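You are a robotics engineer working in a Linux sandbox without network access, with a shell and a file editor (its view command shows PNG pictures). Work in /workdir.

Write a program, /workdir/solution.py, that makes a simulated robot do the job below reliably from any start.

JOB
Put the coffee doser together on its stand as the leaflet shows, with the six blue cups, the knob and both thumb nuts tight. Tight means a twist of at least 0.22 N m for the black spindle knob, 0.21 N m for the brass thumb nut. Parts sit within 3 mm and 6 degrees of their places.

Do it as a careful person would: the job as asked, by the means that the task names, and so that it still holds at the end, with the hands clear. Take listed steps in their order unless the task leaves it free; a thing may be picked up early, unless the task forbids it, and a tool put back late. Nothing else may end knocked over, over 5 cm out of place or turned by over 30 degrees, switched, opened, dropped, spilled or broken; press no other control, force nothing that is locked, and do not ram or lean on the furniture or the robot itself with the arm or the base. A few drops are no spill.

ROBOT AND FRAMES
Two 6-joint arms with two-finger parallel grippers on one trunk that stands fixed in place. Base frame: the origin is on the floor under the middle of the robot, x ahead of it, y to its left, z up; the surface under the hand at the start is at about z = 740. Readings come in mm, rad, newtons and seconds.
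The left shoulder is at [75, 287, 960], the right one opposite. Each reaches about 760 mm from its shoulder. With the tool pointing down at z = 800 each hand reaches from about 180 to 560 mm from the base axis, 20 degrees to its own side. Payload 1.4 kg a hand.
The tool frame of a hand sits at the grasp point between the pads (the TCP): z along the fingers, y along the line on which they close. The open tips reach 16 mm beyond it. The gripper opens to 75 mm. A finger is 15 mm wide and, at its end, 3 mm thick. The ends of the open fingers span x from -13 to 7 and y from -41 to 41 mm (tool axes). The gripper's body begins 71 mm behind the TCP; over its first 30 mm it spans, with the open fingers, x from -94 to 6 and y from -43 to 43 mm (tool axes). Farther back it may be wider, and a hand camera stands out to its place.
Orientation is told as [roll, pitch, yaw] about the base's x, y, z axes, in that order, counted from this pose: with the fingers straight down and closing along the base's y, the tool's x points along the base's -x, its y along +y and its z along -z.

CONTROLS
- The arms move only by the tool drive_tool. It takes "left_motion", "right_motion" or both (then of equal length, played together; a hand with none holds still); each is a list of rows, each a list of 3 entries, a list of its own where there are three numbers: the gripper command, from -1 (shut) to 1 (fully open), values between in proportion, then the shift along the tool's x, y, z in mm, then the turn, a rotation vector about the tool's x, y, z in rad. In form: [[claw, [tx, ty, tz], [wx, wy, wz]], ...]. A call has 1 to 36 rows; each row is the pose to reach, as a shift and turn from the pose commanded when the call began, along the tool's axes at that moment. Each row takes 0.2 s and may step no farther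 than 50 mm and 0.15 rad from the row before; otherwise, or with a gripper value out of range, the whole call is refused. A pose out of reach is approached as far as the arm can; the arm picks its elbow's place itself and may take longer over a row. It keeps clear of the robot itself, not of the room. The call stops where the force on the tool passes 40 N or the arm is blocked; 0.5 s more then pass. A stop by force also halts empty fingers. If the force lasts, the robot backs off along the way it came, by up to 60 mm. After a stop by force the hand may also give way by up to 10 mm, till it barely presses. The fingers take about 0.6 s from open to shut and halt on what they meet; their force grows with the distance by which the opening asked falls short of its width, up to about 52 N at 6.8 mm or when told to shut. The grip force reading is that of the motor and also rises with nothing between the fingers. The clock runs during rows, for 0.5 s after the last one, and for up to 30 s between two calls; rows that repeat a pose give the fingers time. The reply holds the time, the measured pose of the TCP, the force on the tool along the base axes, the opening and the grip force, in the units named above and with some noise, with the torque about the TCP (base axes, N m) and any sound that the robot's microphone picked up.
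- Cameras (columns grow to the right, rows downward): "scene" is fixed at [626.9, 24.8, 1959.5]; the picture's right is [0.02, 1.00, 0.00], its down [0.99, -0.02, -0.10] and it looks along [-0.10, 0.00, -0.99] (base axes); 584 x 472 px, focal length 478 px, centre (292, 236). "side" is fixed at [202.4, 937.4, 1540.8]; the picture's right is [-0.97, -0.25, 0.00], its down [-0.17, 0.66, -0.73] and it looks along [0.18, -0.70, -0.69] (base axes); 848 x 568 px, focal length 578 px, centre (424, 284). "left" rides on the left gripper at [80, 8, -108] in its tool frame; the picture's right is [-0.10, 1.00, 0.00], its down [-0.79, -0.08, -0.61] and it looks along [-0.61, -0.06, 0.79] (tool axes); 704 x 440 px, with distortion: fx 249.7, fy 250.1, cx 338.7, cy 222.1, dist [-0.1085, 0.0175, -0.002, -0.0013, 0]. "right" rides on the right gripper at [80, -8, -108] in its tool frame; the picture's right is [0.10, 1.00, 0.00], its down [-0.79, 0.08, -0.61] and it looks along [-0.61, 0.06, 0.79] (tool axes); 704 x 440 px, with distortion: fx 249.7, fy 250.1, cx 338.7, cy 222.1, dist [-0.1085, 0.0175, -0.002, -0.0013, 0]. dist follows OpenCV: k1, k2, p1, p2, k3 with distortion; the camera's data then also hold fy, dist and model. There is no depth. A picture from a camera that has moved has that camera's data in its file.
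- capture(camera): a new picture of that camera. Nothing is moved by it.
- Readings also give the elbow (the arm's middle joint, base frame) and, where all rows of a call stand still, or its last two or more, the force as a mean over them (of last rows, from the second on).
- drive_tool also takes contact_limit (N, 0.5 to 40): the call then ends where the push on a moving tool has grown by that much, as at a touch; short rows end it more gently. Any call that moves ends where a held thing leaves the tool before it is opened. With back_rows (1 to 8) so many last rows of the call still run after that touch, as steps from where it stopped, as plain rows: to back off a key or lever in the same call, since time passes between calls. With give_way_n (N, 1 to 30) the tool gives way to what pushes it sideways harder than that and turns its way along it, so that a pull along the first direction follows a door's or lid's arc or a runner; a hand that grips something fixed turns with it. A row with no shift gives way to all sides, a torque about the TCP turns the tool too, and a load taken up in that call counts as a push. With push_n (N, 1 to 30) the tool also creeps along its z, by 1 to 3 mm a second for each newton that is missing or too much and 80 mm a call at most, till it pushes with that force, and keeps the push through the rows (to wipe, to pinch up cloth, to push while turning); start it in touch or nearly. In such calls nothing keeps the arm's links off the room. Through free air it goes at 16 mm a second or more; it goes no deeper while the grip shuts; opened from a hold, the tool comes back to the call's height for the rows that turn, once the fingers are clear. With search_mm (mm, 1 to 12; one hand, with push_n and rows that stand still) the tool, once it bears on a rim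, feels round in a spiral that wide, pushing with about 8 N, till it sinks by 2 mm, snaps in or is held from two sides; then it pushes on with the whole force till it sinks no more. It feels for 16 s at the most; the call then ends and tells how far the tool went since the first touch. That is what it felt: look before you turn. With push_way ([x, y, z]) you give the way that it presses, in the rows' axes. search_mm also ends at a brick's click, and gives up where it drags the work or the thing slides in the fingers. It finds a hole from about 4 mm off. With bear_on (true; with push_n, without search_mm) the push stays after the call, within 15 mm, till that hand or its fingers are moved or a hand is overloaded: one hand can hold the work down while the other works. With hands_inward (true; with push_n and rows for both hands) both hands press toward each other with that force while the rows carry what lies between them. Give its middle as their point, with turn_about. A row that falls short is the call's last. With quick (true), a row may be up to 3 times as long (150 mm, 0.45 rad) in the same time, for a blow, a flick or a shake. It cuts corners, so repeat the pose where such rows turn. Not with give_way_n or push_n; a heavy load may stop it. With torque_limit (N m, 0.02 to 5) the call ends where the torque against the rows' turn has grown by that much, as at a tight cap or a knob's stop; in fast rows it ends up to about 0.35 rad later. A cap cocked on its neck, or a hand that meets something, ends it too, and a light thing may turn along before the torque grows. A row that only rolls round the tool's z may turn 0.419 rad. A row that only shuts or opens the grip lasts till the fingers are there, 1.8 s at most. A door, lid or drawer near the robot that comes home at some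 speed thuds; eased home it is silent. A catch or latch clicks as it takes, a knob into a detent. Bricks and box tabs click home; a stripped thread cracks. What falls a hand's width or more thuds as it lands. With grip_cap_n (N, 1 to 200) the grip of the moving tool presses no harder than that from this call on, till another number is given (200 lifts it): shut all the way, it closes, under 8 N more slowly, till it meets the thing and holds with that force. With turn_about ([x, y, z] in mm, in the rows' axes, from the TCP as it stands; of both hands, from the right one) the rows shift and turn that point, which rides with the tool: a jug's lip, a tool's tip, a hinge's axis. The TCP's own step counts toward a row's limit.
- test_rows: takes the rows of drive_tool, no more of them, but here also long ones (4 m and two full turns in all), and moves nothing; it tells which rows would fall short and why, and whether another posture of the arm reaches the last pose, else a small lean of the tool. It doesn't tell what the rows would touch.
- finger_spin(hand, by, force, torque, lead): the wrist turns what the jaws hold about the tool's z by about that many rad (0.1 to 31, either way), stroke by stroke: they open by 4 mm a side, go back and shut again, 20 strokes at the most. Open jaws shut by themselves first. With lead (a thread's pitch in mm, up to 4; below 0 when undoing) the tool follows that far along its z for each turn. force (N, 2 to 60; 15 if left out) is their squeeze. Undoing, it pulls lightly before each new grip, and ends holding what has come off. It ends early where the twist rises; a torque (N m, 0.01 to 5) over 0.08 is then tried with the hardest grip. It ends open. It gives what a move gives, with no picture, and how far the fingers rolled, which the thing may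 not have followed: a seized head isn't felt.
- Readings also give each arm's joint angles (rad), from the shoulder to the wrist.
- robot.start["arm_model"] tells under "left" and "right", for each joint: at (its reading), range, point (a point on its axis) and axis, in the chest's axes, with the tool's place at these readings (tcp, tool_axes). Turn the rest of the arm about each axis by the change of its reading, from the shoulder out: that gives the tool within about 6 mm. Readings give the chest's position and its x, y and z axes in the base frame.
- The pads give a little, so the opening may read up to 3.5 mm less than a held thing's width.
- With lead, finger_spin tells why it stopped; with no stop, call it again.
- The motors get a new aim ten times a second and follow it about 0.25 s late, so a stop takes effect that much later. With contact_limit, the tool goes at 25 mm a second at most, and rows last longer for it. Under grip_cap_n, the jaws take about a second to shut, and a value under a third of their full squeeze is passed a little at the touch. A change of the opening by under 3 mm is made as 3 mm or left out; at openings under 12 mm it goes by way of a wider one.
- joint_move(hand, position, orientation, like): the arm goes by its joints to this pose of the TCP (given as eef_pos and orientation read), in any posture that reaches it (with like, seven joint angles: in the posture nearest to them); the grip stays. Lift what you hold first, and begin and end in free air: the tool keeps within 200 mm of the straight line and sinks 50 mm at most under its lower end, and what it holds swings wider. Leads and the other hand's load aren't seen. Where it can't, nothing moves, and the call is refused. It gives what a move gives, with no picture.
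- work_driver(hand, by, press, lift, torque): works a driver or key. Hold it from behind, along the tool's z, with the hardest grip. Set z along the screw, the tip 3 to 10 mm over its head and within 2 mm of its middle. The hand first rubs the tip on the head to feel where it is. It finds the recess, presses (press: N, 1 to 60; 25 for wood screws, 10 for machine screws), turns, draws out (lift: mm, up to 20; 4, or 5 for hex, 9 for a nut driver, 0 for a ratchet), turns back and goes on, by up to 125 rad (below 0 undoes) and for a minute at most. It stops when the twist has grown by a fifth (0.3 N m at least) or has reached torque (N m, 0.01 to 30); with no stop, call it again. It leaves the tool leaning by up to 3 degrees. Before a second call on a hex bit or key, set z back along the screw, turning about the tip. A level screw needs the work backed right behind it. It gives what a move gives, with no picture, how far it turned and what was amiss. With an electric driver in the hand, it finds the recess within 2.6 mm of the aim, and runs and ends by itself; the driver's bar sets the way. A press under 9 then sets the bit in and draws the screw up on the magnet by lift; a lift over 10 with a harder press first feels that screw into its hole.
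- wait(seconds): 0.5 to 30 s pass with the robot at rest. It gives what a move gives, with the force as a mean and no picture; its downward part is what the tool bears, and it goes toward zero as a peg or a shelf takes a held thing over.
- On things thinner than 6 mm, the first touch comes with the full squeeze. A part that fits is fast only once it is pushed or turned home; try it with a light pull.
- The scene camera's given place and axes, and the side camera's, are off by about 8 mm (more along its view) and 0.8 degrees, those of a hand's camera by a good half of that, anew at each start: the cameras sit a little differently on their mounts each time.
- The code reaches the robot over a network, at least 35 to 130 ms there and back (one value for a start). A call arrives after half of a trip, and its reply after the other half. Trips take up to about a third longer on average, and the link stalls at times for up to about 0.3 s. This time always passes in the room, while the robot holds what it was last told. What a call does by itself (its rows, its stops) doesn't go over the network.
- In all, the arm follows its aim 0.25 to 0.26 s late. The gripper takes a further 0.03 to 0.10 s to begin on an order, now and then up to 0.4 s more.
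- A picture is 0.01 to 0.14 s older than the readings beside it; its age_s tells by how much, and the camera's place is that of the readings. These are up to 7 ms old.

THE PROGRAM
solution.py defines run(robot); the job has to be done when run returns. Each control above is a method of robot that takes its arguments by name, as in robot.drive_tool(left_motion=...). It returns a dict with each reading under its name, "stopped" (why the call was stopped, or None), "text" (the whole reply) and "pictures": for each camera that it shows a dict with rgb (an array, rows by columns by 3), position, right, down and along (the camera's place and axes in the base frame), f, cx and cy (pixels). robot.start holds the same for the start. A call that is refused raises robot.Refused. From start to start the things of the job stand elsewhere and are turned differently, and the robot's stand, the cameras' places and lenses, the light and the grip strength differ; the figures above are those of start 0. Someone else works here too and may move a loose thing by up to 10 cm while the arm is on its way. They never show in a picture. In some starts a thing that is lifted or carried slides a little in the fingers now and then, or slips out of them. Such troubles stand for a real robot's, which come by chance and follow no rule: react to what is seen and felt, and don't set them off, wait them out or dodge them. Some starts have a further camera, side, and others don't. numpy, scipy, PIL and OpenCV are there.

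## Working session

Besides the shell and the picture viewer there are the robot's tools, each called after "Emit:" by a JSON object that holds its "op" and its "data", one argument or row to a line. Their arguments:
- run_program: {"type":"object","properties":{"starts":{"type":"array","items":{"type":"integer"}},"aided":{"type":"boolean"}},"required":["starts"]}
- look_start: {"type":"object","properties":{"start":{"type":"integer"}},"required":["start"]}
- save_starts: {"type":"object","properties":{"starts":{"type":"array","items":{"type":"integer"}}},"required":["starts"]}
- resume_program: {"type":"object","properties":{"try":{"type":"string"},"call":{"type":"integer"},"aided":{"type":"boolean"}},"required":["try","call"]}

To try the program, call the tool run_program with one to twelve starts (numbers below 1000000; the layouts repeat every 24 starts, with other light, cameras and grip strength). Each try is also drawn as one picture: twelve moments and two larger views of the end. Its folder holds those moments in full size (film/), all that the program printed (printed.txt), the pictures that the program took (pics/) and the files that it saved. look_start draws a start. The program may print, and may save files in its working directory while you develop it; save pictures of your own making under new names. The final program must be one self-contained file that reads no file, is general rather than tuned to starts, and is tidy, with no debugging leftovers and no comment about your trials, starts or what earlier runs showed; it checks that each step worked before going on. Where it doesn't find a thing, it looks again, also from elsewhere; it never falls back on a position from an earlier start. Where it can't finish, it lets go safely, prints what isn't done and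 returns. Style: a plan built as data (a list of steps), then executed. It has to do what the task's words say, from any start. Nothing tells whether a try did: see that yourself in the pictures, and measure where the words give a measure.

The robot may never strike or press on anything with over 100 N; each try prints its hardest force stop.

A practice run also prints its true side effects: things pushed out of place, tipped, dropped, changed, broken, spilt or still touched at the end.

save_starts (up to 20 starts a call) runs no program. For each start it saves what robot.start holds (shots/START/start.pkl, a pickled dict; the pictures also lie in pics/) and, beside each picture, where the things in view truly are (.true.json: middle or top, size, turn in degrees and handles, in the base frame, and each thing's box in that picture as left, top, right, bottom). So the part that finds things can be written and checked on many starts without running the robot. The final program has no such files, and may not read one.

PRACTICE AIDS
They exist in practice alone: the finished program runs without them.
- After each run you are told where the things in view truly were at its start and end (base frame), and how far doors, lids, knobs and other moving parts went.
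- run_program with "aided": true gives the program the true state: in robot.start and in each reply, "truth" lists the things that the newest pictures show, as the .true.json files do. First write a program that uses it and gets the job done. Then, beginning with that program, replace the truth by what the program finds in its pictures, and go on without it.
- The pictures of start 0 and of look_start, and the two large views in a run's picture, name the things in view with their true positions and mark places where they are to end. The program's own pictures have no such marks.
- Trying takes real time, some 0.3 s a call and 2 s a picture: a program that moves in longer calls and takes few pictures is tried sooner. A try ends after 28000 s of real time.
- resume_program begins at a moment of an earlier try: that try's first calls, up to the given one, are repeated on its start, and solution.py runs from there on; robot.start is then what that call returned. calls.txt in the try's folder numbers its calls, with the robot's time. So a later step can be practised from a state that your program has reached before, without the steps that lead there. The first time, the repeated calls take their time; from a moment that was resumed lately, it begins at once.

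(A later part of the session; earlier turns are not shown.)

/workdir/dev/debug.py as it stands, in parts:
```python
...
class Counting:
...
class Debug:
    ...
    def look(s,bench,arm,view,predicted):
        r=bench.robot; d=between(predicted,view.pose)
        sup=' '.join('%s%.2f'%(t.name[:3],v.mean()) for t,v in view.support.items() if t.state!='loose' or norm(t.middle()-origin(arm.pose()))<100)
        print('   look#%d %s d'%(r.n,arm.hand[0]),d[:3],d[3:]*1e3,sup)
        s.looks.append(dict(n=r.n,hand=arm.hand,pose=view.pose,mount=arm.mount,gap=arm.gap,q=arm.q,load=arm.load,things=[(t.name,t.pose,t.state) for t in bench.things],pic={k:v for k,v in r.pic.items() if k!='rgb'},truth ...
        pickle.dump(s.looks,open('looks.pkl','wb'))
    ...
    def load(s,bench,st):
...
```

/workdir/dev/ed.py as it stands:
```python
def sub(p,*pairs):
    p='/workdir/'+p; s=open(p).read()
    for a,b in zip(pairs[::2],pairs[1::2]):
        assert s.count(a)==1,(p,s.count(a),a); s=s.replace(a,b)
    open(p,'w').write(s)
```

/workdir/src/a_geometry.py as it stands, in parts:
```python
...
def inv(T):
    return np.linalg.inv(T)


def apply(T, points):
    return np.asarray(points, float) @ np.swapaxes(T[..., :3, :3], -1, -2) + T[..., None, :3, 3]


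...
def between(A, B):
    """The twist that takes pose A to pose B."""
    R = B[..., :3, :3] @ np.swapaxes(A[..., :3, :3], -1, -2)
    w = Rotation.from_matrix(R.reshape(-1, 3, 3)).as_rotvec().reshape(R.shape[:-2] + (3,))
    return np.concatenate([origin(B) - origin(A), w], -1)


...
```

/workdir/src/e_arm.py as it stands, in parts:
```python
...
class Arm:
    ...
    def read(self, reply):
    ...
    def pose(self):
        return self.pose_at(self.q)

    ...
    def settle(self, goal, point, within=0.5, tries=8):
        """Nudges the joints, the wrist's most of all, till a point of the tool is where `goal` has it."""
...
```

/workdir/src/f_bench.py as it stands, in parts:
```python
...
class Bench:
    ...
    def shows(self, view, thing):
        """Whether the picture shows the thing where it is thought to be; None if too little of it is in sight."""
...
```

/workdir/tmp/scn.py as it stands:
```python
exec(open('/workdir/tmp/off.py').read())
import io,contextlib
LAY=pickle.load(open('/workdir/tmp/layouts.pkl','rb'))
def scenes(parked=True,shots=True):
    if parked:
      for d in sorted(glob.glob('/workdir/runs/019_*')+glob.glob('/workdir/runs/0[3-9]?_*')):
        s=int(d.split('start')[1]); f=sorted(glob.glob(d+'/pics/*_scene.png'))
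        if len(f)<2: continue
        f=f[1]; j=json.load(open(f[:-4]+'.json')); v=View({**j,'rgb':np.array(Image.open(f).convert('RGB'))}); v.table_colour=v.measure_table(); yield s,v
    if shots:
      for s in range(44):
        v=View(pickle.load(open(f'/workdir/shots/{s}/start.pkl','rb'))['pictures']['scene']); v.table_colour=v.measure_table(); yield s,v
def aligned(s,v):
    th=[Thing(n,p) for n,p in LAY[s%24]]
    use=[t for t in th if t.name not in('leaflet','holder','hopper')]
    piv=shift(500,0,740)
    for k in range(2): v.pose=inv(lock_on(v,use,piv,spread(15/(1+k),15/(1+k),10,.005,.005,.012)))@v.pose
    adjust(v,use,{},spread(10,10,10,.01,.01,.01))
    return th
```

```bash
cd /workdir; cat src/i_handling.py src/j_screwing.py src/k_plan.py; cat dev/debug.py dev/build.py dev/lib.py; cat tmp/e3.py; cat tmp/off.py tmp/v1.py
```

```text
# ---------------------------------------------------------------- taking and placing

SLANTS = np.array([0, 4, 8, 12, 16, 20]) * DEG
NO_PUSH = np.zeros(6)


def raised(T, height):
    return shift(z=height) @ T


def part_pose(arm):
    return arm.pose() @ inv(arm.hold)


def misfit(arm, goal):
    return between(goal, part_pose(arm))


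def over(thing, hold, height):
    """The tool's pose with the fingertips so high over the part's top."""
    return raised(thing.pose @ hold, thing.high - GRIPS[thing.name].tip + height)


def confirm(bench, view, thing):
    """Makes sure that the part and its neighbours stand where they are thought to."""
    for other in bench.things:
        near = norm(other.middle() - thing.middle()) < 70 + other.reach + thing.reach
        if other.state == 'loose' and near and other not in bench.doubted and bench.shows(view, other) is False:
            found = bench.find(view, other.name, origin(other.pose)[:2] + grid(-21, 21, -21, 21, 3), without=other)
            bench.doubted.add(other)
            if not found:
                raise Trouble(f'the {other.name} is not where it was')
            other.pose = shift(*(origin(found[0].pose) - origin(other.pose))[:2]) @ other.pose


def reach_for(bench, thing, arm, hold):
    """Brings the open fingers round the part."""
    grip, yaw = GRIPS[thing.name], yaw_of(thing.pose)
    arm.opening = min(grip.width + grip.room + 16, OPEN)
    travel(bench, arm, within_reach(arm, over(thing, hold, 30)))
    confirm(bench, bench.look(arm), thing)
    if not thing.kind.period:
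        thing.pose = thing.pose @ turn(2, yaw - yaw_of(thing.pose))
    above = within_reach(arm, over(thing, hold, 4), 0.02)
    path = [*arm.line(above, 12), *arm.line(raised(thing.pose @ hold, 1.5), 7, above)]
    arm.drive(path, grip.width + grip.room + 4)
    view = bench.look(arm, {thing: spread(1, 1, 0, 0, 0, 0.02)} if thing.state == 'loose' else None)
    if not thing.kind.period:
        thing.pose = thing.pose @ turn(2, yaw - yaw_of(thing.pose))
    print('   settle', arm.settle(thing.pose @ hold, apply(inv(hold), [(0, 0, grip.tip)])[0], 1.0, 3), between(arm.pose(), thing.pose @ hold) * [1, 1, 1, 1e3, 1e3, 1e3])  #dbg
    return view


def pick(bench, grasp):
    thing, arm, grip = grasp.thing, grasp.arm, GRIPS[grasp.thing.name]
    print('** pick', thing.name, origin(thing.pose), arm.hand, 'cost %.1f lean %.0f yaw %.0f -> %.0f' % (grasp.cost, np.degrees(np.arccos(-grasp.hold[2, 2])), wrap(yaw_of(thing.pose @ grasp.hold @ DOWN)) / DEG, wrap(yaw_of(grasp.goal @ grasp.hold @ DOWN)) / DEG), origin(grasp.hold), 'to', origin(grasp.goal), 'tilt %.0f t %.0f' % (tilt_of(grasp.goal) / DEG, bench.robot.t))  #dbg
    reach_for(bench, thing, arm, grasp.hold)
    arm.set_fingers(0.0)
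    print('   gap', arm.gap, arm.reply[arm.hand + '_grasp_force'])  #dbg
    if abs(arm.gap - grip.width + 1) > 5:
        raise Trouble(f'the fingers have missed the {thing.name}')
    thing.state, arm.held, arm.hold, arm.least_gap = 'held', thing, inv(thing.pose) @ arm.pose(), arm.gap - 6
    bench.look(arm)
    print('   hold', between(grasp.hold, arm.hold) * [1, 1, 1, 1e3, 1e3, 1e3])  #dbg
    arm.load = grip.mass
    arm.drive(arm.line(within_reach(arm, raised(arm.pose(), 45), 0.02), 10))


def bring(bench, arm, goal, mouth):
    """Carries the held part to just above the level, `mouth` mm over its goal, where it first meets something."""
    hold = arm.hold  #dbg
    travel(bench, arm, within_reach(arm, raised(goal, mouth + 18) @ arm.hold, 0.0))
    if bench.shows(bench.look(arm), arm.held) is False: print('   NOT SHOWN')  #dbg
    arm.drive(arm.line(raised(goal, mouth + 4) @ arm.hold, 5))
    bench.look(arm)
    print('   slid', between(hold, arm.hold) * [1, 1, 1, 1e3, 1e3, 1e3])  #dbg


def wiggle(arm, part, radius, twist, force, rows=20):
    """Presses the held part down while it circles round this pose and turns to and fro."""
    u = np.arange(1, rows + 1) / rows
    a, size = 2 * np.pi * u * rows / 8, np.minimum(1.3 * u + 0.2, 1) * (u < 0.95)
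    poses = shift(radius * size * np.cos(a), radius * size * np.sin(a)) @ part @ turn(2, twist * size * np.sin(0.7 * a))
    arm.drive(arm.joints_for(poses @ arm.hold), wrench=[0, 0, -force, 0, 0, 0])


def lower(bench, arm, goal, mouth, twist, within):
    """Lowers the held part into its place.  Where it hangs, it is wiggled, or lifted and set down a little aside."""
    aside, stuck, random = np.zeros(2), 0, np.random.default_rng(bench.attempt)
    while stuck < 18:
        miss = misfit(arm, goal)
        print('   at', miss[:3], miss[3:] * 1e3, arm.reply[arm.hand + '_ft_force'], arm.gap)  #dbg
        if miss[2] < within:
            return
        level = max(miss[2] - 10, -3)
        target = shift(*aside) @ goal @ turn(2, twist * np.sin(2.1 * stuck) * min(stuck / 4, 1))
        arm.drive(arm.line(raised(target, level) @ arm.hold, 3, raised(target, miss[2]) @ arm.hold), wrench=NO_PUSH)
        height = misfit(arm, goal)[2]
        if height < within or height - level < 4:
            aside = aside * 0.5
            continue
        bench.look(arm)
        stuck, miss = stuck + 1, misfit(arm, goal)
        print('   stuck', miss * [1, 1, 1, 1e3, 1e3, 1e3], aside)  #dbg
        if miss[2] < within:
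            return
        if stuck % 3 == 2:
            wiggle(arm, raised(goal, miss[2] - 1), 2.0 + 0.15 * stuck, twist, 1.5)
            if misfit(arm, goal)[2] < miss[2] - 2:
                continue
        aside = np.clip(aside - 0.5 * miss[:2], -2.5, 2.5) + random.normal(size=2) * min(0.15 * stuck, 1.0)
        arm.drive(arm.line(shift(*aside, miss[2] + 3) @ goal @ arm.hold, 3), wrench=NO_PUSH)
    arm.drive(arm.line(raised(goal, mouth + 15) @ arm.hold, 5), wrench=NO_PUSH)
    raise Trouble(f'the {arm.held.name} does not go in')


def let_go(arm, state):
    """Opens the fingers and draws them off the part."""
    thing, hold, grip = arm.held, arm.hold, GRIPS[arm.held.name]
    arm.load = 0.0
    arm.drive([arm.q], rest=0)
    thing.pose, thing.state, arm.held = part_pose(arm), state, None
    arm.set_fingers(grip.width + grip.room + 2)
    arm.drive(arm.line(within_reach(arm, over(thing, hold, 25), 0.02), 10))


def set_down(bench, arm, place):
    thing = arm.held
    bring(bench, arm, place, 4)
    arm.drive(arm.line(raised(place, -2.5) @ arm.hold, 2.5), wrench=NO_PUSH)
    print('   down', misfit(arm, place) * [1, 1, 1, 1e3, 1e3, 1e3])  #dbg
    let_go(arm, 'loose')
    thing.pose = upright(*origin(thing.pose)[:2], TABLE, yaw_of(thing.pose))
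    bench.look(arm)


def slanted(goal, mouth, slant):
    """Where a part that is out of reach when level is let go: tipped toward the robot, just caught on its rods."""
    return raised(goal, mouth - 8) @ turn(0, -slant) if slant else goal


def fetch(bench, name, goal, mouth):
    """Picks up such a part in a hold that serves at the goal, after a stop on the table if that is better."""
    for stops_left in (2, 1, 0):
        parts, grasps, at_goal = loose_parts(bench, name), [], {}
        own = {arm: hold_costs(arm, name) for arm in bench.arms}
        at_start = {part: {arm: own[arm] + place_costs(arm, name, part.pose, bench.others(part), 25, own[arm] < np.inf)
                           for arm in bench.arms} for part in parts}
        things = bench.others(parts[0]) if len(parts) == 1 else bench.things
        for slant, arm in product(SLANTS if name == 'bridge' else [0], bench.arms):
            end = slanted(goal, mouth, slant)
            costs = place_costs(arm, name, end, things, (8 if slant else mouth) + 8, own[arm] < np.inf) + slant / (2.5 * DEG)
            grasps += [best_grasp(part, arm, at_start[part][arm], costs, end, like_turns(name)) for part in parts]
            costs = (turned_costs(costs) + like_turns(name)[:, None, None, None]).min(0) + own[arm]
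            at_goal[arm] = np.minimum(costs, at_goal.get(arm, np.inf))
        grasp = min(grasps, key=cost_of)
        part = min(parts, key=lambda part: min(costs.min() for costs in at_start[part].values()))
        least = sum(min(costs.min() for costs in end.values()) for end in (at_start[part], at_goal)) + STOP_COST
        if stops_left and least + 2 < grasp.cost:
            stop = best_stopover(bench, clear_view(bench), part, at_start[part], at_goal)
            print('   direct %.1f stop %.1f' % (grasp.cost, stop.cost))  #dbg
            if stop.cost + STOP_COST < grasp.cost:
                pick(bench, stop)
                set_down(bench, stop.arm, stop.goal)
                continue
        if grasp.cost == np.inf:
            raise Trouble(f'no hand can take the {name} to its place')
        pick(bench, grasp)
        return grasp


STOP_COST = 3.0


def loose_parts(bench, name):
    if not bench.all(name, 'loose'):
        hunt(bench, name)
    return bench.all(name, 'loose')


def put_on(bench, step):
    """Puts a part on the stand.  Gives the part."""
    goal = bench.one('stand').pose @ step.place
    grasp = fetch(bench, step.part, goal, step.mouth)
    arm, thing, level = grasp.arm, grasp.thing, tilt_of(grasp.goal) < DEG
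    mouth = step.mouth if level else 8
    bring(bench, arm, grasp.goal, mouth)
    lower(bench, arm, grasp.goal, mouth, step.twist * DEG, step.within if level else 3.5)
    let_go(arm, 'placed')
    thing.pose = goal
    view = bench.look(arm, {thing: spread(0.7, 0.7, 1.5, 0.01, 0.01, 0.02)})
    print('   end', between(goal, thing.pose) * [1, 1, 1, 1e3, 1e3, 1e3], bench.shows(view, thing), DEBUG.truth(bench, thing.name)[:6])  #dbg
    return thing


# ---------------------------------------------------------------- screwing

PITCH = {'knob': 1.5, 'nut': 1.25}
TIGHT = 0.42        # N m as read: the twist asked for, with room for the friction in the readings


def best_stroke(bench, thing, seat):
    """The arm, the hold and the first and last yaw for long and easy strokes."""
    strokes = []
    for arm in bench.arms:
        costs = (hold_costs(arm, thing.name) + place_costs(arm, thing.name, seat, bench.others(thing), 15))[:, 0]
        for steps in range(2, 14):
            runs = np.array([np.roll(costs, k, -1) for k in range(steps + 1)])
            total = (runs.max(0) + runs.mean(0)) / 2 + 60 / steps
            lean, first = np.unravel_index(total.argmin(), total.shape)
            strokes.append((total.min(), arm, holds_of(thing.name)[lean, 0, 0], YAWS[first], YAWS[first] - steps * YAWS[1]))
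    cost, *stroke = min(strokes, key=lambda stroke: stroke[0])
    print('** stroke', stroke[0].hand, 'cost %.1f lean %.0f' % (cost, np.degrees(np.arccos(-stroke[1][2, 2]))), np.array(stroke[2:]) / DEG, 't', bench.robot.t)  #dbg
    if cost == np.inf:
        raise Trouble(f'no hand can turn the {thing.name}')
    return stroke


class Screwing:
    """Turns a knob or nut down stroke by stroke, about its own axis, with the hand leaning as its reach needs."""

    def __init__(self, bench, thing, seat):
        self.bench, self.thing, self.seat, self.grip = bench, thing, seat, GRIPS[thing.name]
        self.arm, self.hold, self.first, self.last = best_stroke(bench, thing, seat)
        self.height = max(between(seat, thing.pose)[2], 0)

    def tool(self, yaw, height):
        return self.seat @ upright(0, 0, height, yaw) @ self.hold

    def yaw(self):
        middle = (self.first + self.last) / 2
        return middle + wrap(yaw_of(inv(self.seat) @ self.arm.pose() @ inv(self.hold)) - middle)

    def swing(self, start, end, step, drop=0.0):
        """The path of readings from one yaw to another, at about `step` rad a row."""
        u = eased(int(abs(end - start) / step) + 2)
        return self.arm.joints_for(self.tool(start + (end - start) * u, self.height - drop * u))

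    def measure(self):
        self.thing.pose = raised(self.seat, self.height)
        self.bench.look(self.arm, {self.thing: spread(0.3, 0.3, 1.0, 0.005, 0.005, 0)})
        print('   height %.1f seen' % self.height, between(self.seat, self.thing.pose)[:3], misfit_tool(self))  #dbg
        self.height = max(between(self.seat, self.thing.pose)[2], 0)

    def turn_down(self):
        """One stroke.  Tells whether it met resistance."""
        lead = PITCH[self.thing.name] / (2 * np.pi)
        path = self.swing(self.first, self.last, 0.06 if self.height < 1.3 else 0.11, lead * (self.first - self.last))
        try:
            self.arm.drive(path, 0.0, [0, 0, -1, 0, 0, 0], rest=0, torque_limit=0.2)
            met = False
        except Trouble as e:
            print('   met', e)  #dbg
            met = True
        print('   stroke yaw %.0f gap %.1f' % (self.yaw() / DEG, self.arm.gap), self.arm.reply[self.arm.hand + '_ft_force'], self.arm.reply[self.arm.hand + '_moment'], misfit_tool(self))  #dbg
        if self.arm.gap < self.grip.width - 7:
            raise Trouble(f'the fingers have missed the {self.thing.name}')
        self.height = max(self.height - lead * (self.first - self.yaw()), 0)
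        return met

    def go_back(self):
        self.arm.drive(self.swing(self.yaw(), self.first, 0.11), self.grip.width + self.grip.room + 2, rest=1)

    def tighten(self):
        """Turns on in small steps and gives the twist that it ends with."""
        yaw, twists = self.first, []
        self.arm.set_fingers(0.0)
        while yaw > self.last and len(twists) < 20:
            yaw -= 2.5 * DEG
            self.arm.drive(self.arm.joints_for(self.tool(yaw, self.height)[None]), wrench=NO_PUSH, rest=3)
            twists.append(self.arm.reply[self.arm.hand + '_moment'][2])
            print('   twist', twists[-1], 'yaw %.1f' % ((self.yaw() - self.first) / DEG), (self.arm.aim - self.arm.q) * 1e3, self.arm.reply[self.arm.hand + '_ft_force'], self.arm.gap)  #dbg
            if twists[-1] > TIGHT or (len(twists) > 7 and twists[-1] < 0.17):
                break
        self.arm.drive([self.arm.q], wrench=NO_PUSH, rest=0)
        return np.mean(sorted(twists)[-2:])

    def run(self):
        self.thing.pose = raised(self.seat, self.height)
        reach_for(self.bench, self.thing, self.arm, turn(2, self.first) @ self.hold)
        for count in range(1, int(12 * 2 * np.pi / (self.first - self.last))):
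            met = self.turn_down()
            self.go_back()
            if met or count % 4 == 0:
                self.measure()
            if met and self.tighten() > TIGHT - 0.07:
                break
            if met:
                self.go_back()
        else:
            raise Trouble(f'the {self.thing.name} does not get tight')
        self.arm.set_fingers(self.grip.width + self.grip.room + 2)
        self.measure()
        self.arm.drive(self.arm.line(within_reach(self.arm, raised(self.arm.pose(), 40), 0.02), 10))
        if self.height > 2.5:
            raise Trouble(f'the {self.thing.name} is stuck above its seat')


def misfit_tool(s): return between(s.tool(s.yaw(), s.height), s.arm.pose()) * [1, 1, 1, 1e3, 1e3, 1e3]  #dbg
def screw_down(bench, step):
    seat = bench.one('stand').pose @ step.place
    thing = min(bench.all(step.part, 'placed'), key=lambda thing: norm(thing.middle() - origin(seat)))
    Screwing(bench, thing, seat).run()
    print('   tight', DEBUG.truth(bench, thing.name))  #dbg


# ---------------------------------------------------------------- the plan

# place: where the part is to end, in the stand's frame.  mouth: how far over that it first meets something.
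# twist: by how many degrees it is turned to and fro where it hangs.  within: how near its place it has to get.
Step = namedtuple('Step', 'action part place mouth twist within', defaults=(0, 0, 1.2))
PLAN = [
    Step(put_on, 'plate', upright(0, 0, 45), 84, 2),
    Step(put_on, 'rotor', upright(0, 0, 55), 74, 4),
    *[Step(put_on, 'cup', upright(*pocket, 55), 8) for pocket in POCKETS[[0, 1, 5, 2, 4, 3]]],
    Step(put_on, 'disc', upright(0, 0, 91), 38, 4),
    *[Step(put_on, 'spacer', upright(*post, 58), 70) for post in POSTS],
    Step(put_on, 'knob', upright(0, 0, 121), 8, 0, 4),
    Step(screw_down, 'knob', upright(0, 0, 115)),
    Step(put_on, 'bridge', upright(52, 0, 103, 90 * DEG), 25, 0.5),
    *[step for post in POSTS for step in (Step(put_on, 'nut', upright(*post, 121), 7, 0, 3),
                                          Step(screw_down, 'nut', upright(*post, 115)))],
    Step(put_on, 'hopper', upright(52, 0, 102), 13, 0, 2),
    Step(put_on, 'lid', upright(52, 0, 179), 7, 0, 2),
]


def recover(bench):
    """Gets both hands empty and out of the way, and finds out how things stand."""
    for arm in bench.arms:
        if arm.held and not arm.grips():
            bench.things.remove(arm.held)
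            arm.held, arm.load = None, 0.0
        if arm.held:
            put_aside(bench, arm)
        elif arm.opening < arm.gap + 3:
            arm.set_fingers(min(arm.gap + 12, OPEN))
        if not parked(arm):
            arm.drive(arm.line(within_reach(arm, raised(arm.pose(), 40), 0.02), 8))
    for arm in bench.arms:
        park(bench, arm)
        arm.anchor()
    bench.survey()


def put_aside(bench, arm):
    thing = arm.held
    thing.pose = part_pose(arm)
    hold = between(holds_of(thing.name), arm.hold)
    distance = norm(hold[..., :3]) + 100 * norm(hold[..., 3:])
    stop = best_stopover(bench, bench.overview(), thing, {arm: np.where(distance == distance.min(), 0, np.inf)}, None)
    if stop.cost == np.inf:
        raise Trouble(f'there is no room to put the {thing.name} down')
    set_down(bench, arm, stop.goal)


def attempt(bench, action, *arguments):
    """Tries an action a few times and tells whether it has worked."""
    for bench.attempt in range(5):
        try:
            if bench.attempt:
                recover(bench)
            action(bench, *arguments)
            return True
        except Trouble as trouble:
            print('Trouble:', trouble)
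    return False


def run(robot):
    bench, steps = Bench(robot), list(PLAN)
    if attempt(bench, prepare):
        while steps and attempt(bench, steps[0].action, steps[0]):
            steps.pop(0)
            DEBUG.save(bench, 's%02d' % (len(PLAN) - len(steps)))  #dbg
    attempt(bench, recover)
    for step in steps:
        print('Not done:', step.action.__name__.replace('_', ' '), 'the', step.part)
import pickle,os,time,sys
np.set_printoptions(precision=1,suppress=True,linewidth=200)
class Counting:
    def __init__(s,robot): s._r=robot; s.n=0; s.start=robot.start; s.Refused=robot.Refused; s.truth=None; s.t=0
    def __getattr__(s,k):
        f=getattr(s._r,k)
        def g(**kw):
            s.n+=1; r=f(**kw)
            if r.get('truth'): s.truth=r['truth']
            s.t=r.get('t',s.t)
            if k=='capture': s.pic=r['pictures'][kw['camera']]
            t=r.get('text','')
            odd=[l for l in t.split('\n') if l and not l.startswith(('t:','left_','right_','chest')) and 'joints allow' not in l]
            if odd and k!='capture': print('   [%d %s] %s'%(s.n,k,' | '.join(odd)[:400]))
            return r
        return g
class Debug:
    looks=[];drives=[]
    def drive(s,arm,start,path,wrench):
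        s.drives.append(dict(n=arm.robot.n,hand=arm.hand,start=start,path=path,q=arm.q,aim=arm.aim,drag=arm.drag,load=arm.load,bias=arm.bias,wrench=wrench,F=np.r_[arm.reply[arm.hand+'_ft_force'],arm.reply[arm.hand+'_moment']],held=arm.held and arm.held.name))
        pickle.dump(s.drives,open('drives.pkl','wb'))
    def look(s,bench,arm,view,predicted):
        r=bench.robot; d=between(predicted,view.pose)
        sup=' '.join('%s%.2f'%(t.name[:3],v.mean()) for t,v in view.support.items() if t.state!='loose' or norm(t.middle()-origin(arm.pose()))<100)
        print('   look#%d %s d'%(r.n,arm.hand[0]),d[:3],d[3:]*1e3,sup)
        s.looks.append(dict(n=r.n,hand=arm.hand,pose=view.pose,mount=arm.mount,gap=arm.gap,q=arm.q,load=arm.load,things=[(t.name,t.pose,t.state) for t in bench.things],pic={k:v for k,v in r.pic.items() if k!='rgb'},truth=r.truth))
        pickle.dump(s.looks,open('looks.pkl','wb'))
    def truth(s,bench,name):
        return [(t['centre'],t['yaw'],t['tilt']) for t in (bench.robot.truth or []) if name in t['name']]
    def save(s,bench,tag):
        robot=bench.robot
        bench.robot=None
        for a in bench.arms: a.robot=None
        try:
            import copyreg
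            st=dict(things=[(t.name,t.pose,t.state) for t in bench.things],tc=bench.table_colours,sp=bench.scene_pose,arms=[{k:(bench.things.index(v) if k=='held' and v else v) for k,v in a.__dict__.items() if k not in('reply','robot')} for a in bench.arms],n=robot.n)
            pickle.dump(st,open('state_%s.pkl'%tag,'wb')); print('== state',tag,'call',robot.n,'t',robot.t)
        finally:
            bench.robot=robot
            for a in bench.arms: a.robot=robot
    def load(s,bench,st):
        bench.things=[]
        for n,p,state in st['things']:
            if n=='spindle': continue
            t=Thing(n,p);t.state=state;bench.things.append(t)
        bench.table_colours=st['tc']; bench.scene_pose=st.get('sp')
        for a,d in zip(bench.arms,st['arms']):
            a.__dict__.update(d)
            if d['held'] is not None: a.held=bench.things[d['held']]
        bench.robot.n=st['n']
DEBUG=Debug()
import sys,glob
src=''.join(open(f).read() for f in sorted(glob.glob('/workdir/src/*.py')))
for extra in sys.argv[1:]: src+='\n\n'+open(extra).read()
open('/workdir/solution.py','w').write(src)
compile(src,'solution.py','exec')
import glob,sys,pickle,json,time
sys.path.insert(0,'/workdir/dev')
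for _f in sorted(glob.glob('/workdir/src/*.py')): exec(compile(open(_f).read(),_f,'exec'))
from mont import mont
np.set_printoptions(precision=2,suppress=True,linewidth=190)
NAMES={'white wear plate':'plate','cup rotor':'rotor','blue dosing cup':'cup','gold top disc':'disc','black spacer':'spacer','hopper bridge':'bridge','clear hopper':'hopper','hopper lid':'lid','black spindle knob':'knob','brass thumb nut':'nut'}
def truth(s):
    seen={}
    for f in glob.glob(f'/workdir/shots/{s%24}/pics/*.true.json'):
        for t in json.load(open(f))['things']: seen[(t['name'],tuple(t['centre']))]=t
    return [(NAMES[n],np.array(c),t['yaw']) for (n,c),t in seen.items()]
def draw(view,things,scale=1.5,crop=None,label=False,gamma=0.7):
    im=(255*(view.rgb/255.)**gamma).astype(np.uint8)
    im=cv2.resize(im,None,fx=scale,fy=scale,interpolation=cv2.INTER_CUBIC)
    for t in things:
        P,_=visible_edges(view,t,things)
        if not len(P): continue
        uv=np.round((view.pixels(apply(t.pose,P))+.5)*scale-.5).astype(int)
        col=(255,0,255) if t.state=='held' else (255,255,0)
        for u,v in uv: im[v:v+(2 if scale>=2.5 else 1),u:u+2]=col
        if label: cv2.putText(im,t.name,tuple(int(a) for a in uv.max(0)),0,.4,(255,0,0))
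    if crop: im=im[int(crop[1]*scale):int(crop[3]*scale),int(crop[0]*scale):int(crop[2]*scale)]
    return np.ascontiguousarray(im)
def run(robot):
    bench=Bench(Counting(robot))
    out=sys.stdout; sys.stdout=open('log.txt','w')
    try: prepare(bench); DEBUG.save(bench,'ready')
    finally: sys.stdout.flush(); sys.stdout=out
    print([(n,len(bench.all(n))) for n,k in KINDS.items() if k.count and len(bench.all(n))!=k.count])
exec(open('/workdir/dev/lib.py').read())
exec(open('/workdir/dev/debug.py').read())
np.set_printoptions(precision=2,suppress=True,linewidth=190)
class Fake:
    def __init__(s,start=0): s.start=pickle.load(open(f'/workdir/shots/{start}/start.pkl','rb')); s.n=0
def load(run,tag):
    b=Bench(Fake()); DEBUG.load(b,pickle.load(open(glob.glob('/workdir/runs/%s*/state_%s.pkl'%(run,tag))[0],'rb'))); return b
from PIL import Image
def views(run):
    d=glob.glob('/workdir/runs/%s*'%run)[0]
    looks=pickle.load(open(d+'/looks.pkl','rb'))
    files={}
    for f in sorted(glob.glob(d+'/pics/*.json')):
        if 'true' in f: continue
        j=json.load(open(f)); files[tuple(np.round(j['position'],1))]=f[:-5]+'.png'
    for L in looks:
        f=files.get(tuple(np.round(L['pic']['position'],1)))
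        if not f: continue
        v=View({**L['pic'],'rgb':np.array(Image.open(f).convert('RGB'))}); v.pose=L['pose']; v.mount=L['mount']; v.gap=L['gap']
        th=[]
        for n,p,s in L['things']:
            if n=='spindle': continue
            t=Thing(n,p);t.state=s;th.append(t)
        v.table_colour=v.measure_table(th); v.n=L['n']; v.L=L
        yield v,th
def rigid(A,B):
    a,b=A.mean(0),B.mean(0); H=(A-a).T@(B-b); t=np.arctan2(H[0,1]-H[1,0],H[0,0]+H[1,1]); R=turn(2,t)[:2,:2]; return lambda P:(P-a)@R.T+b
def compare(things,s):
    T=truth(s); pairs=[]
    for n,c,yaw in T:
        t=min([t for t in things if t.name==n],key=lambda t:norm(origin(t.pose)[:2]-c[:2])); pairs.append((n,c,yaw,t))
    f=rigid(np.array([origin(p[3].pose)[:2] for p in pairs]),np.array([p[1][:2] for p in pairs]))
    return [(n,norm(f(origin(t.pose)[:2])-c[:2]),wrap(yaw_of(t.pose)-(yaw+90*(n!='bridge'))*DEG,t.kind.period)/DEG if t.kind.period else 0) for n,c,yaw,t in pairs]
exec(open('/workdir/tmp/off.py').read())
run=sys.argv[1]; want=[int(a) for a in sys.argv[2].split(',')]; sc=float(sys.argv[3]) if len(sys.argv)>3 else 1.2
crop=eval(sys.argv[4]) if len(sys.argv)>4 else None
ims=[]
for v,th in views(run):
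    if v.n in want: ims.append(draw(v,[t for t in th if t.name not in('platform','leaflet')],sc,crop))
n=2 if len(ims)>1 else 1
while len(ims)%n: ims.append(0*ims[0])
Image.fromarray(np.vstack([np.hstack(ims[i:i+n]) for i in range(0,len(ims),n)])).save('/workdir/tmp/a.png')
```

View /workdir/start0/pics/000_side.png

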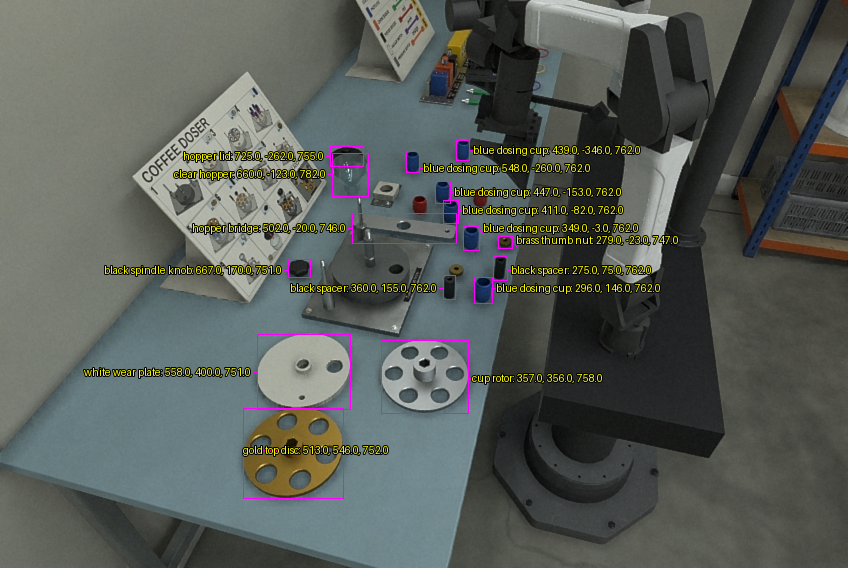

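```bash
cd /workdir; cat tmp/p5.py; cat tmp/common.py; ls runs; python3 -c "
import json,glob
for f in glob.glob('shots/0/pics/*scene*.true.json'):
    j=json.load(open(f)); print(j.keys())
    for t in j['things']: print(t)
"
```

```text
# dry planning of all layouts
exec(open('/workdir/tmp/scn.py').read())
err=float(sys.argv[1]); which=eval(sys.argv[2])
class V:
    def pixels(s,P): return P
    def colour_score(s,c,P): return 1.0*(P[...,0]>s.edge)*(P[...,1]<600)
for s in which:
    b=Bench(Fake(s)); b.robot.t=0; b.things=[Thing('platform',np.eye(4))]+[Thing(n,p) for n,p in LAY[s]]
    S=b.one('stand').pose; v=V(); v.edge=S[0,3]-273
    for a in b.arms:
        a.pose_at=(lambda a:lambda q:twisted(chain(a.side,q)[0],np.r_[0,0,0,turn(2,-a.side*0.4)[:3,:3]@[0,err,0]]))(a)
    out=[]
    def clear_view(b): return v
    def hunt(b,n): raise Trouble('none')
    def pick(b,g):
        g.arm.held=g.thing; out.append('%s:%s%.0f/%.0f%s'%(g.thing.name[:3],g.arm.hand[0],g.cost,np.degrees(np.arccos(-g.hold[2,2])),'~%.0f,%.0f'%(tilt_of(g.goal)/DEG,norm(origin(g.hold)[:2])) if g.thing.name=='bridge' else ''))
    def set_down(b,arm,pl): arm.held.pose=pl; arm.held=None; out[-1]+='>(%.0f,%.0f)'%tuple(origin(pl)[:2])
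    t0=time.time()
    for st in PLAN:
        goal=S@st.place
        try:
          with contextlib.redirect_stdout(io.StringIO()):
            if st.action is put_on:
                g=fetch(b,st.part,goal,st.mouth); g.thing.pose=goal; g.thing.state='placed'; g.arm.held=None; last=g.thing
            else:
                last.pose=goal; k=best_stroke(b,last,goal); out.append('[%s%.0f/%.0f]'%(k[0].hand[0],(k[2]-k[3])/DEG,np.degrees(np.arccos(-k[1][2,2]))))
        except Trouble as e:
            out.append('!!'+st.part+' '+str(e)[:8]); l=b.all(st.part,'loose')
            last=l[0] if l else Thing(st.part,goal); last.pose=goal; last.state='placed'
    print(s,'%.0fs'%(time.time()-t0),' '.join(out),flush=True)
def grab(bench,thing,goal,mouth):
    g=choose(bench,thing,goal,mouth+20)
    print('**',thing.name,g.arm.hand,'cost %.1f lean %.0f yaw %.0f -> %.0f'%(g.cost,np.degrees(np.arccos(-g.hold[2,2])),wrap(yaw_of(thing.pose@g.hold@DOWN))/DEG,wrap(yaw_of(g.goal@g.hold@DOWN))/DEG))
    pick(bench,thing,g); bring(bench,g.arm,g.goal,mouth); return g
def fit(bench,thing,goal,mouth,twist=0):
    g=grab(bench,thing,goal,mouth); lower(bench,g.arm,g.goal,twist); let_go(bench,g.arm,'placed')
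    thing.pose=goal
    bench.look(g.arm); print('   end',between(goal,thing.pose)*[1,1,1,1e3,1e3,1e3],DEBUG.truth(bench,thing.name)[:6])

def resume(robot,run,tag):
    bench=Bench(Counting(robot)); DEBUG.load(bench,pickle.load(open('/workdir/runs/%s/state_%s.pkl'%(run,tag),'rb'))); return bench
003_start0
004_start0
005_start0
006_start12
007_start0
008_start0
009_start0
010_start0
011_start0
012_start0
013_start0
014_start0
015_start0
016_start0
017_start0
018_start0
019_start49
019_start50
019_start51
019_start54
019_start55
019_start56
019_start60
019_start61
019_start62
019_start66
019_start67
019_start70
020_start66
021_start66
dict_keys(['time_s', 'things'])
{'name': 'white wear plate', 'centre': [558.0, 400.0, 751.0], 'size': [156.0, 156.0, 22.0], 'yaw': -70.0, 'tilt': 0, 'foot_top_z': [740.0, 762.0], 'box': [410, 224, 473, 285]}
{'name': 'cup rotor', 'centre': [357.0, 356.0, 758.0], 'size': [148.0, 148.0, 36.0], 'yaw': -76.0, 'tilt': 0, 'foot_top_z': [740.0, 776.0], 'box': [392, 149, 450, 206]}
{'name': 'blue dosing cup', 'centre': [296.0, 146.0, 762.0], 'size': [33.0, 33.0, 44.0], 'yaw': -45.0, 'tilt': 0, 'foot_top_z': [740.0, 784.0], 'box': [334, 145, 347, 161]}
{'name': 'blue dosing cup', 'centre': [548.0, -260.0, 762.0], 'size': [33.0, 33.0, 44.0], 'yaw': 94.0, 'tilt': 0, 'foot_top_z': [740.0, 784.0], 'box': [174, 245, 189, 259]}
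{'name': 'blue dosing cup', 'centre': [447.0, -153.0, 762.0], 'size': [33.0, 33.0, 44.0], 'yaw': 161.0, 'tilt': 0, 'foot_top_z': [740.0, 784.0], 'box': [217, 205, 231, 219]}
{'name': 'blue dosing cup', 'centre': [349.0, -3.0, 762.0], 'size': [33.0, 33.0, 44.0], 'yaw': -54.0, 'tilt': 0, 'foot_top_z': [740.0, 784.0], 'box': [276, 166, 289, 181]}
{'name': 'blue dosing cup', 'centre': [411.0, -82.0, 762.0], 'size': [33.0, 33.0, 44.0], 'yaw': 4.0, 'tilt': 0, 'foot_top_z': [740.0, 784.0], 'box': [245, 191, 259, 205]}
{'name': 'blue dosing cup', 'centre': [439.0, -346.0, 762.0], 'size': [33.0, 33.0, 44.0], 'yaw': 157.0, 'tilt': 0, 'foot_top_z': [740.0, 784.0], 'box': [140, 202, 156, 217]}
{'name': 'gold top disc', 'centre': [513.0, 546.0, 752.0], 'size': [148.0, 148.0, 24.0], 'yaw': -85.0, 'tilt': 0, 'foot_top_z': [740.0, 764.0], 'box': [468, 208, 527, 265]}
{'name': 'black spacer', 'centre': [360.0, 155.0, 762.0], 'size': [22.0, 22.0, 45.0], 'yaw': 34.0, 'tilt': 0, 'foot_top_z': [740.0, 785.0], 'box': [339, 171, 350, 183]}
{'name': 'black spacer', 'centre': [275.0, 75.0, 762.0], 'size': [22.0, 22.0, 45.0], 'yaw': -4.0, 'tilt': 0, 'foot_top_z': [740.0, 785.0], 'box': [308, 138, 318, 152]}
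{'name': 'hopper bridge', 'centre': [502.0, -20.0, 746.0], 'size': [228.0, 46.0, 12.0], 'yaw': 3.0, 'tilt': 0, 'foot_top_z': [740.0, 752.0], 'box': [265, 189, 288, 279]}
{'name': 'clear hopper', 'centre': [660.0, -123.0, 782.0], 'size': [81.0, 81.0, 84.0], 'yaw': -93.0, 'tilt': 0, 'foot_top_z': [740.0, 824.0], 'box': [215, 280, 250, 314]}
{'name': 'hopper lid', 'centre': [725.0, -262.0, 755.0], 'size': [84.0, 84.0, 31.0], 'yaw': -141.0, 'tilt': 0, 'foot_top_z': [740.0, 771.0], 'box': [164, 306, 197, 340]}
{'name': 'black spindle knob', 'centre': [667.0, 170.0, 751.0], 'size': [41.0, 41.0, 22.0], 'yaw': -48.0, 'tilt': 0, 'foot_top_z': [740.0, 762.0], 'box': [344, 290, 361, 307]}
{'name': 'brass thumb nut', 'centre': [279.0, -23.0, 747.0], 'size': [28.0, 28.0, 15.0], 'yaw': 128.0, 'tilt': 0, 'foot_top_z': [740.0, 755.0], 'box': [269, 143, 280, 154]}
```

```bash
cd /workdir; cat dev/ed.py; cat > tmp/ed1.py <<'EOF'
exec(open('/workdir/dev/ed.py').read())
sub('/workdir/src/i_handling.py',
"""    print('   settle', arm.settle(thing.pose @ hold, apply(inv(hold), [(0, 0, grip.tip)])[0], 1.0, 3), between(arm.pose(), thing.pose @ hold) * [1, 1, 1, 1e3, 1e3, 1e3])  #dbg
""",
"""    arm.settle(thing.pose @ hold, apply(inv(hold), [(0, 0, grip.tip)])[0], 1.0, 3)
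    print('   settle', between(arm.pose(), thing.pose @ hold) * [1, 1, 1, 1e3, 1e3, 1e3])  #dbg
""",
"""    if bench.shows(bench.look(arm), arm.held) is False: print('   NOT SHOWN')  #dbg
""",
"""    view = bench.look(arm)
    if bench.shows(view, arm.held) is False: print('   NOT SHOWN')  #dbg
""")
EOF
python3 tmp/ed1.py; cat > tmp/full.py <<'EOF'
_run=run
def run(robot):
    import traceback
    out=sys.stdout; sys.stdout=open('log.txt','w',buffering=1); r=Counting(robot); t0=time.process_time()
    try: _run(r)
    except Exception: traceback.print_exc(file=sys.stdout); raise
    finally:
        print('END t',r.t,'calls',r.n,'cpu',time.process_time()-t0); sys.stdout=out
        print(''.join(l for l in open('log.txt') if l.startswith(('Trouble','Not done','END')))[:900])
EOF
python3 dev/build.py dev/debug.py tmp/full.py
```

```text
def sub(p,*pairs):
    p='/workdir/'+p; s=open(p).read()
    for a,b in zip(pairs[::2],pairs[1::2]):
        assert s.count(a)==1,(p,s.count(a),a); s=s.replace(a,b)
    open(p,'w').write(s)
Traceback (most recent call last):
  File "/workdir/tmp/ed1.py", line 2, in <module>
    sub('/workdir/src/i_handling.py',
    ~~~^^^^^^^^^^^^^^^^^^^^^^^^^^^^^^
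    """    print('   settle', arm.settle(thing.pose @ hold, apply(inv(hold), [(0, 0, grip.tip)])[0], 1.0, 3), between(arm.pose(), thing.pose @ hold) * [1, 1, 1, 1e3, 1e3, 1e3])  #dbg
    ^^^^^^^^^^^^^^^^^^^^^^^^^^^^^^^^^^^^^^^^^^^^^^^^^^^^^^^^^^^^^^^^^^^^^^^^^^^^^^^^^^^^^^^^^^^^^^^^^^^^^^^^^^^^^^^^^^^^^^^^^^^^^^^^^^^^^^^^^^^^^^^^^^^^^^^^^^^^^^^^^^^^^^^^^^^^^^^^^^
    ...<7 lines>...
        if bench.shows(view, arm.held) is False: print('   NOT SHOWN')  #dbg
        ^^^^^^^^^^^^^^^^^^^^^^^^^^^^^^^^^^^^^^^^^^^^^^^^^^^^^^^^^^^^^^^^^^^^
    """)
    ^^^^
  File "<string>", line 2, in sub
FileNotFoundError: [Errno 2] No such file or directory: '/workdir//workdir/src/i_handling.py'
```

Emit:
{"op": "run_program", "data": {
  "starts": [0,1,19],
  "aided": true
}}

```text
start 0: the program ran to its end; ended at 2223 s after 742 calls; force stops 0; side effects: none; picture: runs/023_start0/film.png
truly, at the start (base frame, mm): white wear plate middle [558.0, 400.0, 751.0], turned -70.0 degrees; cup rotor middle [357.0, 356.0, 758.0], turned -76.0 degrees; blue dosing cup middle [296.0, 146.0, 762.0], turned -45.0 degrees; blue dosing cup middle [548.0, -260.0, 762.0], turned 94.0 degrees; blue dosing cup middle [447.0, -153.0, 762.0], turned 161.0 degrees; blue dosing cup middle [349.0, -3.0, 762.0], turned -54.0 degrees; blue dosing cup middle [411.0, -82.0, 762.0], turned 4.0 degrees; blue dosing cup middle [439.0, -346.0, 762.0], turned 157.0 degrees; gold top disc middle [513.0, 546.0, 752.0], turned -85.0 degrees; black spacer middle [360.0, 155.0, 762.0], turned 34.0 degrees; black spacer middle [275.0, 75.0, 762.0], turned -4.0 degrees; hopper bridge middle [502.0, -20.0, 746.0], turned 3.0 degrees; clear hopper middle [660.0, -123.0, 782.0], turned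 -93.0 degrees; hopper lid middle [725.0, -262.0, 755.0], turned -141.0 degrees; black spindle knob middle [667.0, 170.0, 751.0], turned -48.0 degrees; brass thumb nut middle [279.0, -23.0, 747.0], turned 128.0 degrees
truly, at the end (base frame, mm): white wear plate middle [518.0, 155.0, 796.0], turned -90.0 degrees; cup rotor middle [518.0, 155.0, 813.0], turned -89.0 degrees; blue dosing cup middle [544.0, 201.0, 817.0], turned -36.0 degrees; blue dosing cup middle [492.0, 110.0, 817.0], turned 122.0 degrees; blue dosing cup middle [492.0, 200.0, 817.0], turned -160.0 degrees; blue dosing cup middle [570.0, 156.0, 817.0], turned -24.0 degrees; blue dosing cup middle [544.0, 111.0, 817.0], turned 14.0 degrees; blue dosing cup middle [466.0, 155.0, 817.0], turned -154.0 degrees; gold top disc middle [518.0, 155.0, 843.0], turned -150.0 degrees; black spacer middle [570.0, 252.0, 821.0], turned 33.0 degrees; black spacer middle [570.0, 58.0, 821.0], turned 6.0 degrees; hopper bridge middle [570.0, 155.0, 849.0], turned -90.0 degrees; clear hopper middle [570.0, 155.0, 883.0], turned -59.0 degrees; hopper lid middle [570.0, 156.0, 934.0], turned -102.0 degrees; black spindle knob middle [518.0, 155.0, 866.0], turned -30.0 degrees; brass thumb nut middle [570.0, 252.0, 862.0], turned 149.0 degrees
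Trouble: the spacer does not go in
END t 2222.7 calls 742 cpu 191.108234522

start 1: the program ran to its end; ended at 1973 s after 675 calls; force stops 0; side effects: none; picture: runs/023_start1/film.png
truly, at the start (base frame, mm): white wear plate middle [556.0, 313.0, 751.0], turned 179.0 degrees; cup rotor middle [347.0, 288.0, 758.0], turned -96.0 degrees; blue dosing cup middle [397.0, 2.0, 762.0], turned 63.0 degrees; blue dosing cup middle [323.0, -308.0, 762.0], turned 24.0 degrees; blue dosing cup middle [657.0, -194.0, 762.0], turned 146.0 degrees; blue dosing cup middle [401.0, -388.0, 762.0], turned -119.0 degrees; blue dosing cup middle [681.0, -74.0, 762.0], turned 116.0 degrees; blue dosing cup middle [357.0, -137.0, 762.0], turned 98.0 degrees; gold top disc middle [436.0, 502.0, 752.0], turned -99.0 degrees; black spacer middle [302.0, -106.0, 762.0], turned 38.0 degrees; black spacer middle [297.0, 95.0, 762.0], turned -161.0 degrees; hopper bridge middle [503.0, -78.0, 746.0], turned 0.0 degrees; clear hopper middle [640.0, 24.0, 782.0], turned -66.0 degrees; hopper lid middle [498.0, -305.0, 755.0], turned -136.0 degrees; black spindle knob middle [332.0, 44.0, 751.0], turned 2.0 degrees; brass thumb nut middle [312.0, -48.0, 747.0], turned 58.0 degrees
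truly, at the end (base frame, mm): white wear plate middle [518.0, 105.0, 796.0], turned -91.0 degrees; cup rotor middle [518.0, 105.0, 813.0], turned -90.0 degrees; blue dosing cup middle [570.0, 105.0, 817.0], turned 94.0 degrees; blue dosing cup middle [492.0, 59.0, 817.0], turned 35.0 degrees; blue dosing cup middle [492.0, 150.0, 817.0], turned 166.0 degrees; blue dosing cup middle [544.0, 60.0, 817.0], turned -68.0 degrees; blue dosing cup middle [466.0, 104.0, 817.0], turned 127.0 degrees; blue dosing cup middle [544.0, 150.0, 817.0], turned 119.0 degrees; gold top disc middle [518.0, 105.0, 843.0], turned -150.0 degrees; black spacer middle [570.0, 202.0, 821.0], turned 80.0 degrees; black spacer middle [570.0, 8.0, 821.0], turned 169.0 degrees; hopper bridge middle [571.0, 105.0, 849.0], turned -90.0 degrees; clear hopper middle [571.0, 105.0, 883.0], turned -83.0 degrees; hopper lid middle [571.0, 105.0, 934.0], turned -95.0 degrees; black spindle knob middle [518.0, 105.0, 866.0], turned 1.0 degrees; brass thumb nut middle [570.0, 202.0, 862.0], turned 72.0 degrees
Trouble: the knob is not where it was
END t 1972.7 calls 675 cpu 160.31152076200001

start 19: the program ran to its end; ended at 412 s after 172 calls; force stops 0; side effects: none; picture: runs/023_start19/film.png
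truly, at the start (base frame, mm): white wear plate middle [463.0, 387.0, 751.0], turned -75.0 degrees; cup rotor middle [281.0, 308.0, 758.0], turned -89.0 degrees; blue dosing cup middle [387.0, -208.0, 762.0], turned 8.0 degrees; blue dosing cup middle [249.0, -127.0, 762.0], turned -100.0 degrees; blue dosing cup middle [225.0, 71.0, 762.0], turned -163.0 degrees; blue dosing cup middle [226.0, -283.0, 762.0], turned 1.0 degrees; blue dosing cup middle [559.0, -100.0, 762.0], turned 179.0 degrees; blue dosing cup middle [496.0, -298.0, 762.0], turned 171.0 degrees; gold top disc middle [346.0, 494.0, 752.0], turned -85.0 degrees; black spacer middle [277.0, 57.0, 762.0], turned -70.0 degrees; black spacer middle [334.0, -219.0, 762.0], turned -2.0 degrees; hopper bridge middle [402.0, -72.0, 746.0], turned 0.0 degrees; clear hopper middle [528.0, 18.0, 782.0], turned -2.0 degrees; hopper lid middle [318.0, -404.0, 755.0], turned 47.0 degrees; black spindle knob middle [220.0, 155.0, 751.0], turned -122.0 degrees; brass thumb nut middle [200.0, -96.0, 747.0], turned 91.0 degrees
truly, at the end (base frame, mm): white wear plate middle [418.0, 105.0, 796.0], turned -89.0 degrees; cup rotor middle [281.0, 308.0, 758.0], turned -89.0 degrees; blue dosing cup middle [387.0, -208.0, 762.0], turned 8.0 degrees; blue dosing cup middle [249.0, -127.0, 762.0], turned -100.0 degrees; blue dosing cup middle [225.0, 71.0, 762.0], turned -163.0 degrees; blue dosing cup middle [226.0, -283.0, 762.0], turned 1.0 degrees; blue dosing cup middle [559.0, -100.0, 762.0], turned 179.0 degrees; blue dosing cup middle [496.0, -298.0, 762.0], turned 171.0 degrees; gold top disc middle [346.0, 494.0, 752.0], turned -85.0 degrees; black spacer middle [277.0, 57.0, 762.0], turned -70.0 degrees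; black spacer middle [334.0, -219.0, 762.0], turned -2.0 degrees; hopper bridge middle [402.0, -72.0, 746.0], turned 0.0 degrees; clear hopper middle [528.0, 18.0, 782.0], turned -2.0 degrees; hopper lid middle [318.0, -404.0, 755.0], turned 47.0 degrees; black spindle knob middle [220.0, 155.0, 751.0], turned -122.0 degrees; brass thumb nut middle [200.0, -96.0, 747.0], turned 91.0 degrees
Trouble: the rotor is nowhere to be seen
Trouble: the rotor is nowhere to be seen
Trouble: the rotor is nowhere to be seen
Trouble: the rotor is nowhere to be seen
Trouble: the rotor is nowhere to be seen
Not done: put on the rotor
Not done: put on the cup
Not done: put on the cup
Not done: put on the cup
Not done: put on the cup
Not done: put on the cup
Not done: put on the cup
Not done: put on the disc
Not done: put on the spacer
Not done: put on the spacer
Not done: put on the knob
Not done: screw down the knob
Not done: put on the bridge
Not done: put on the nut
Not done: screw down the nut
Not done: put on the nut
Not done: screw down the nut
Not done: put on the hopper
Not done: put on the lid
END t 411.4 calls 172 cpu 96.248434502
```

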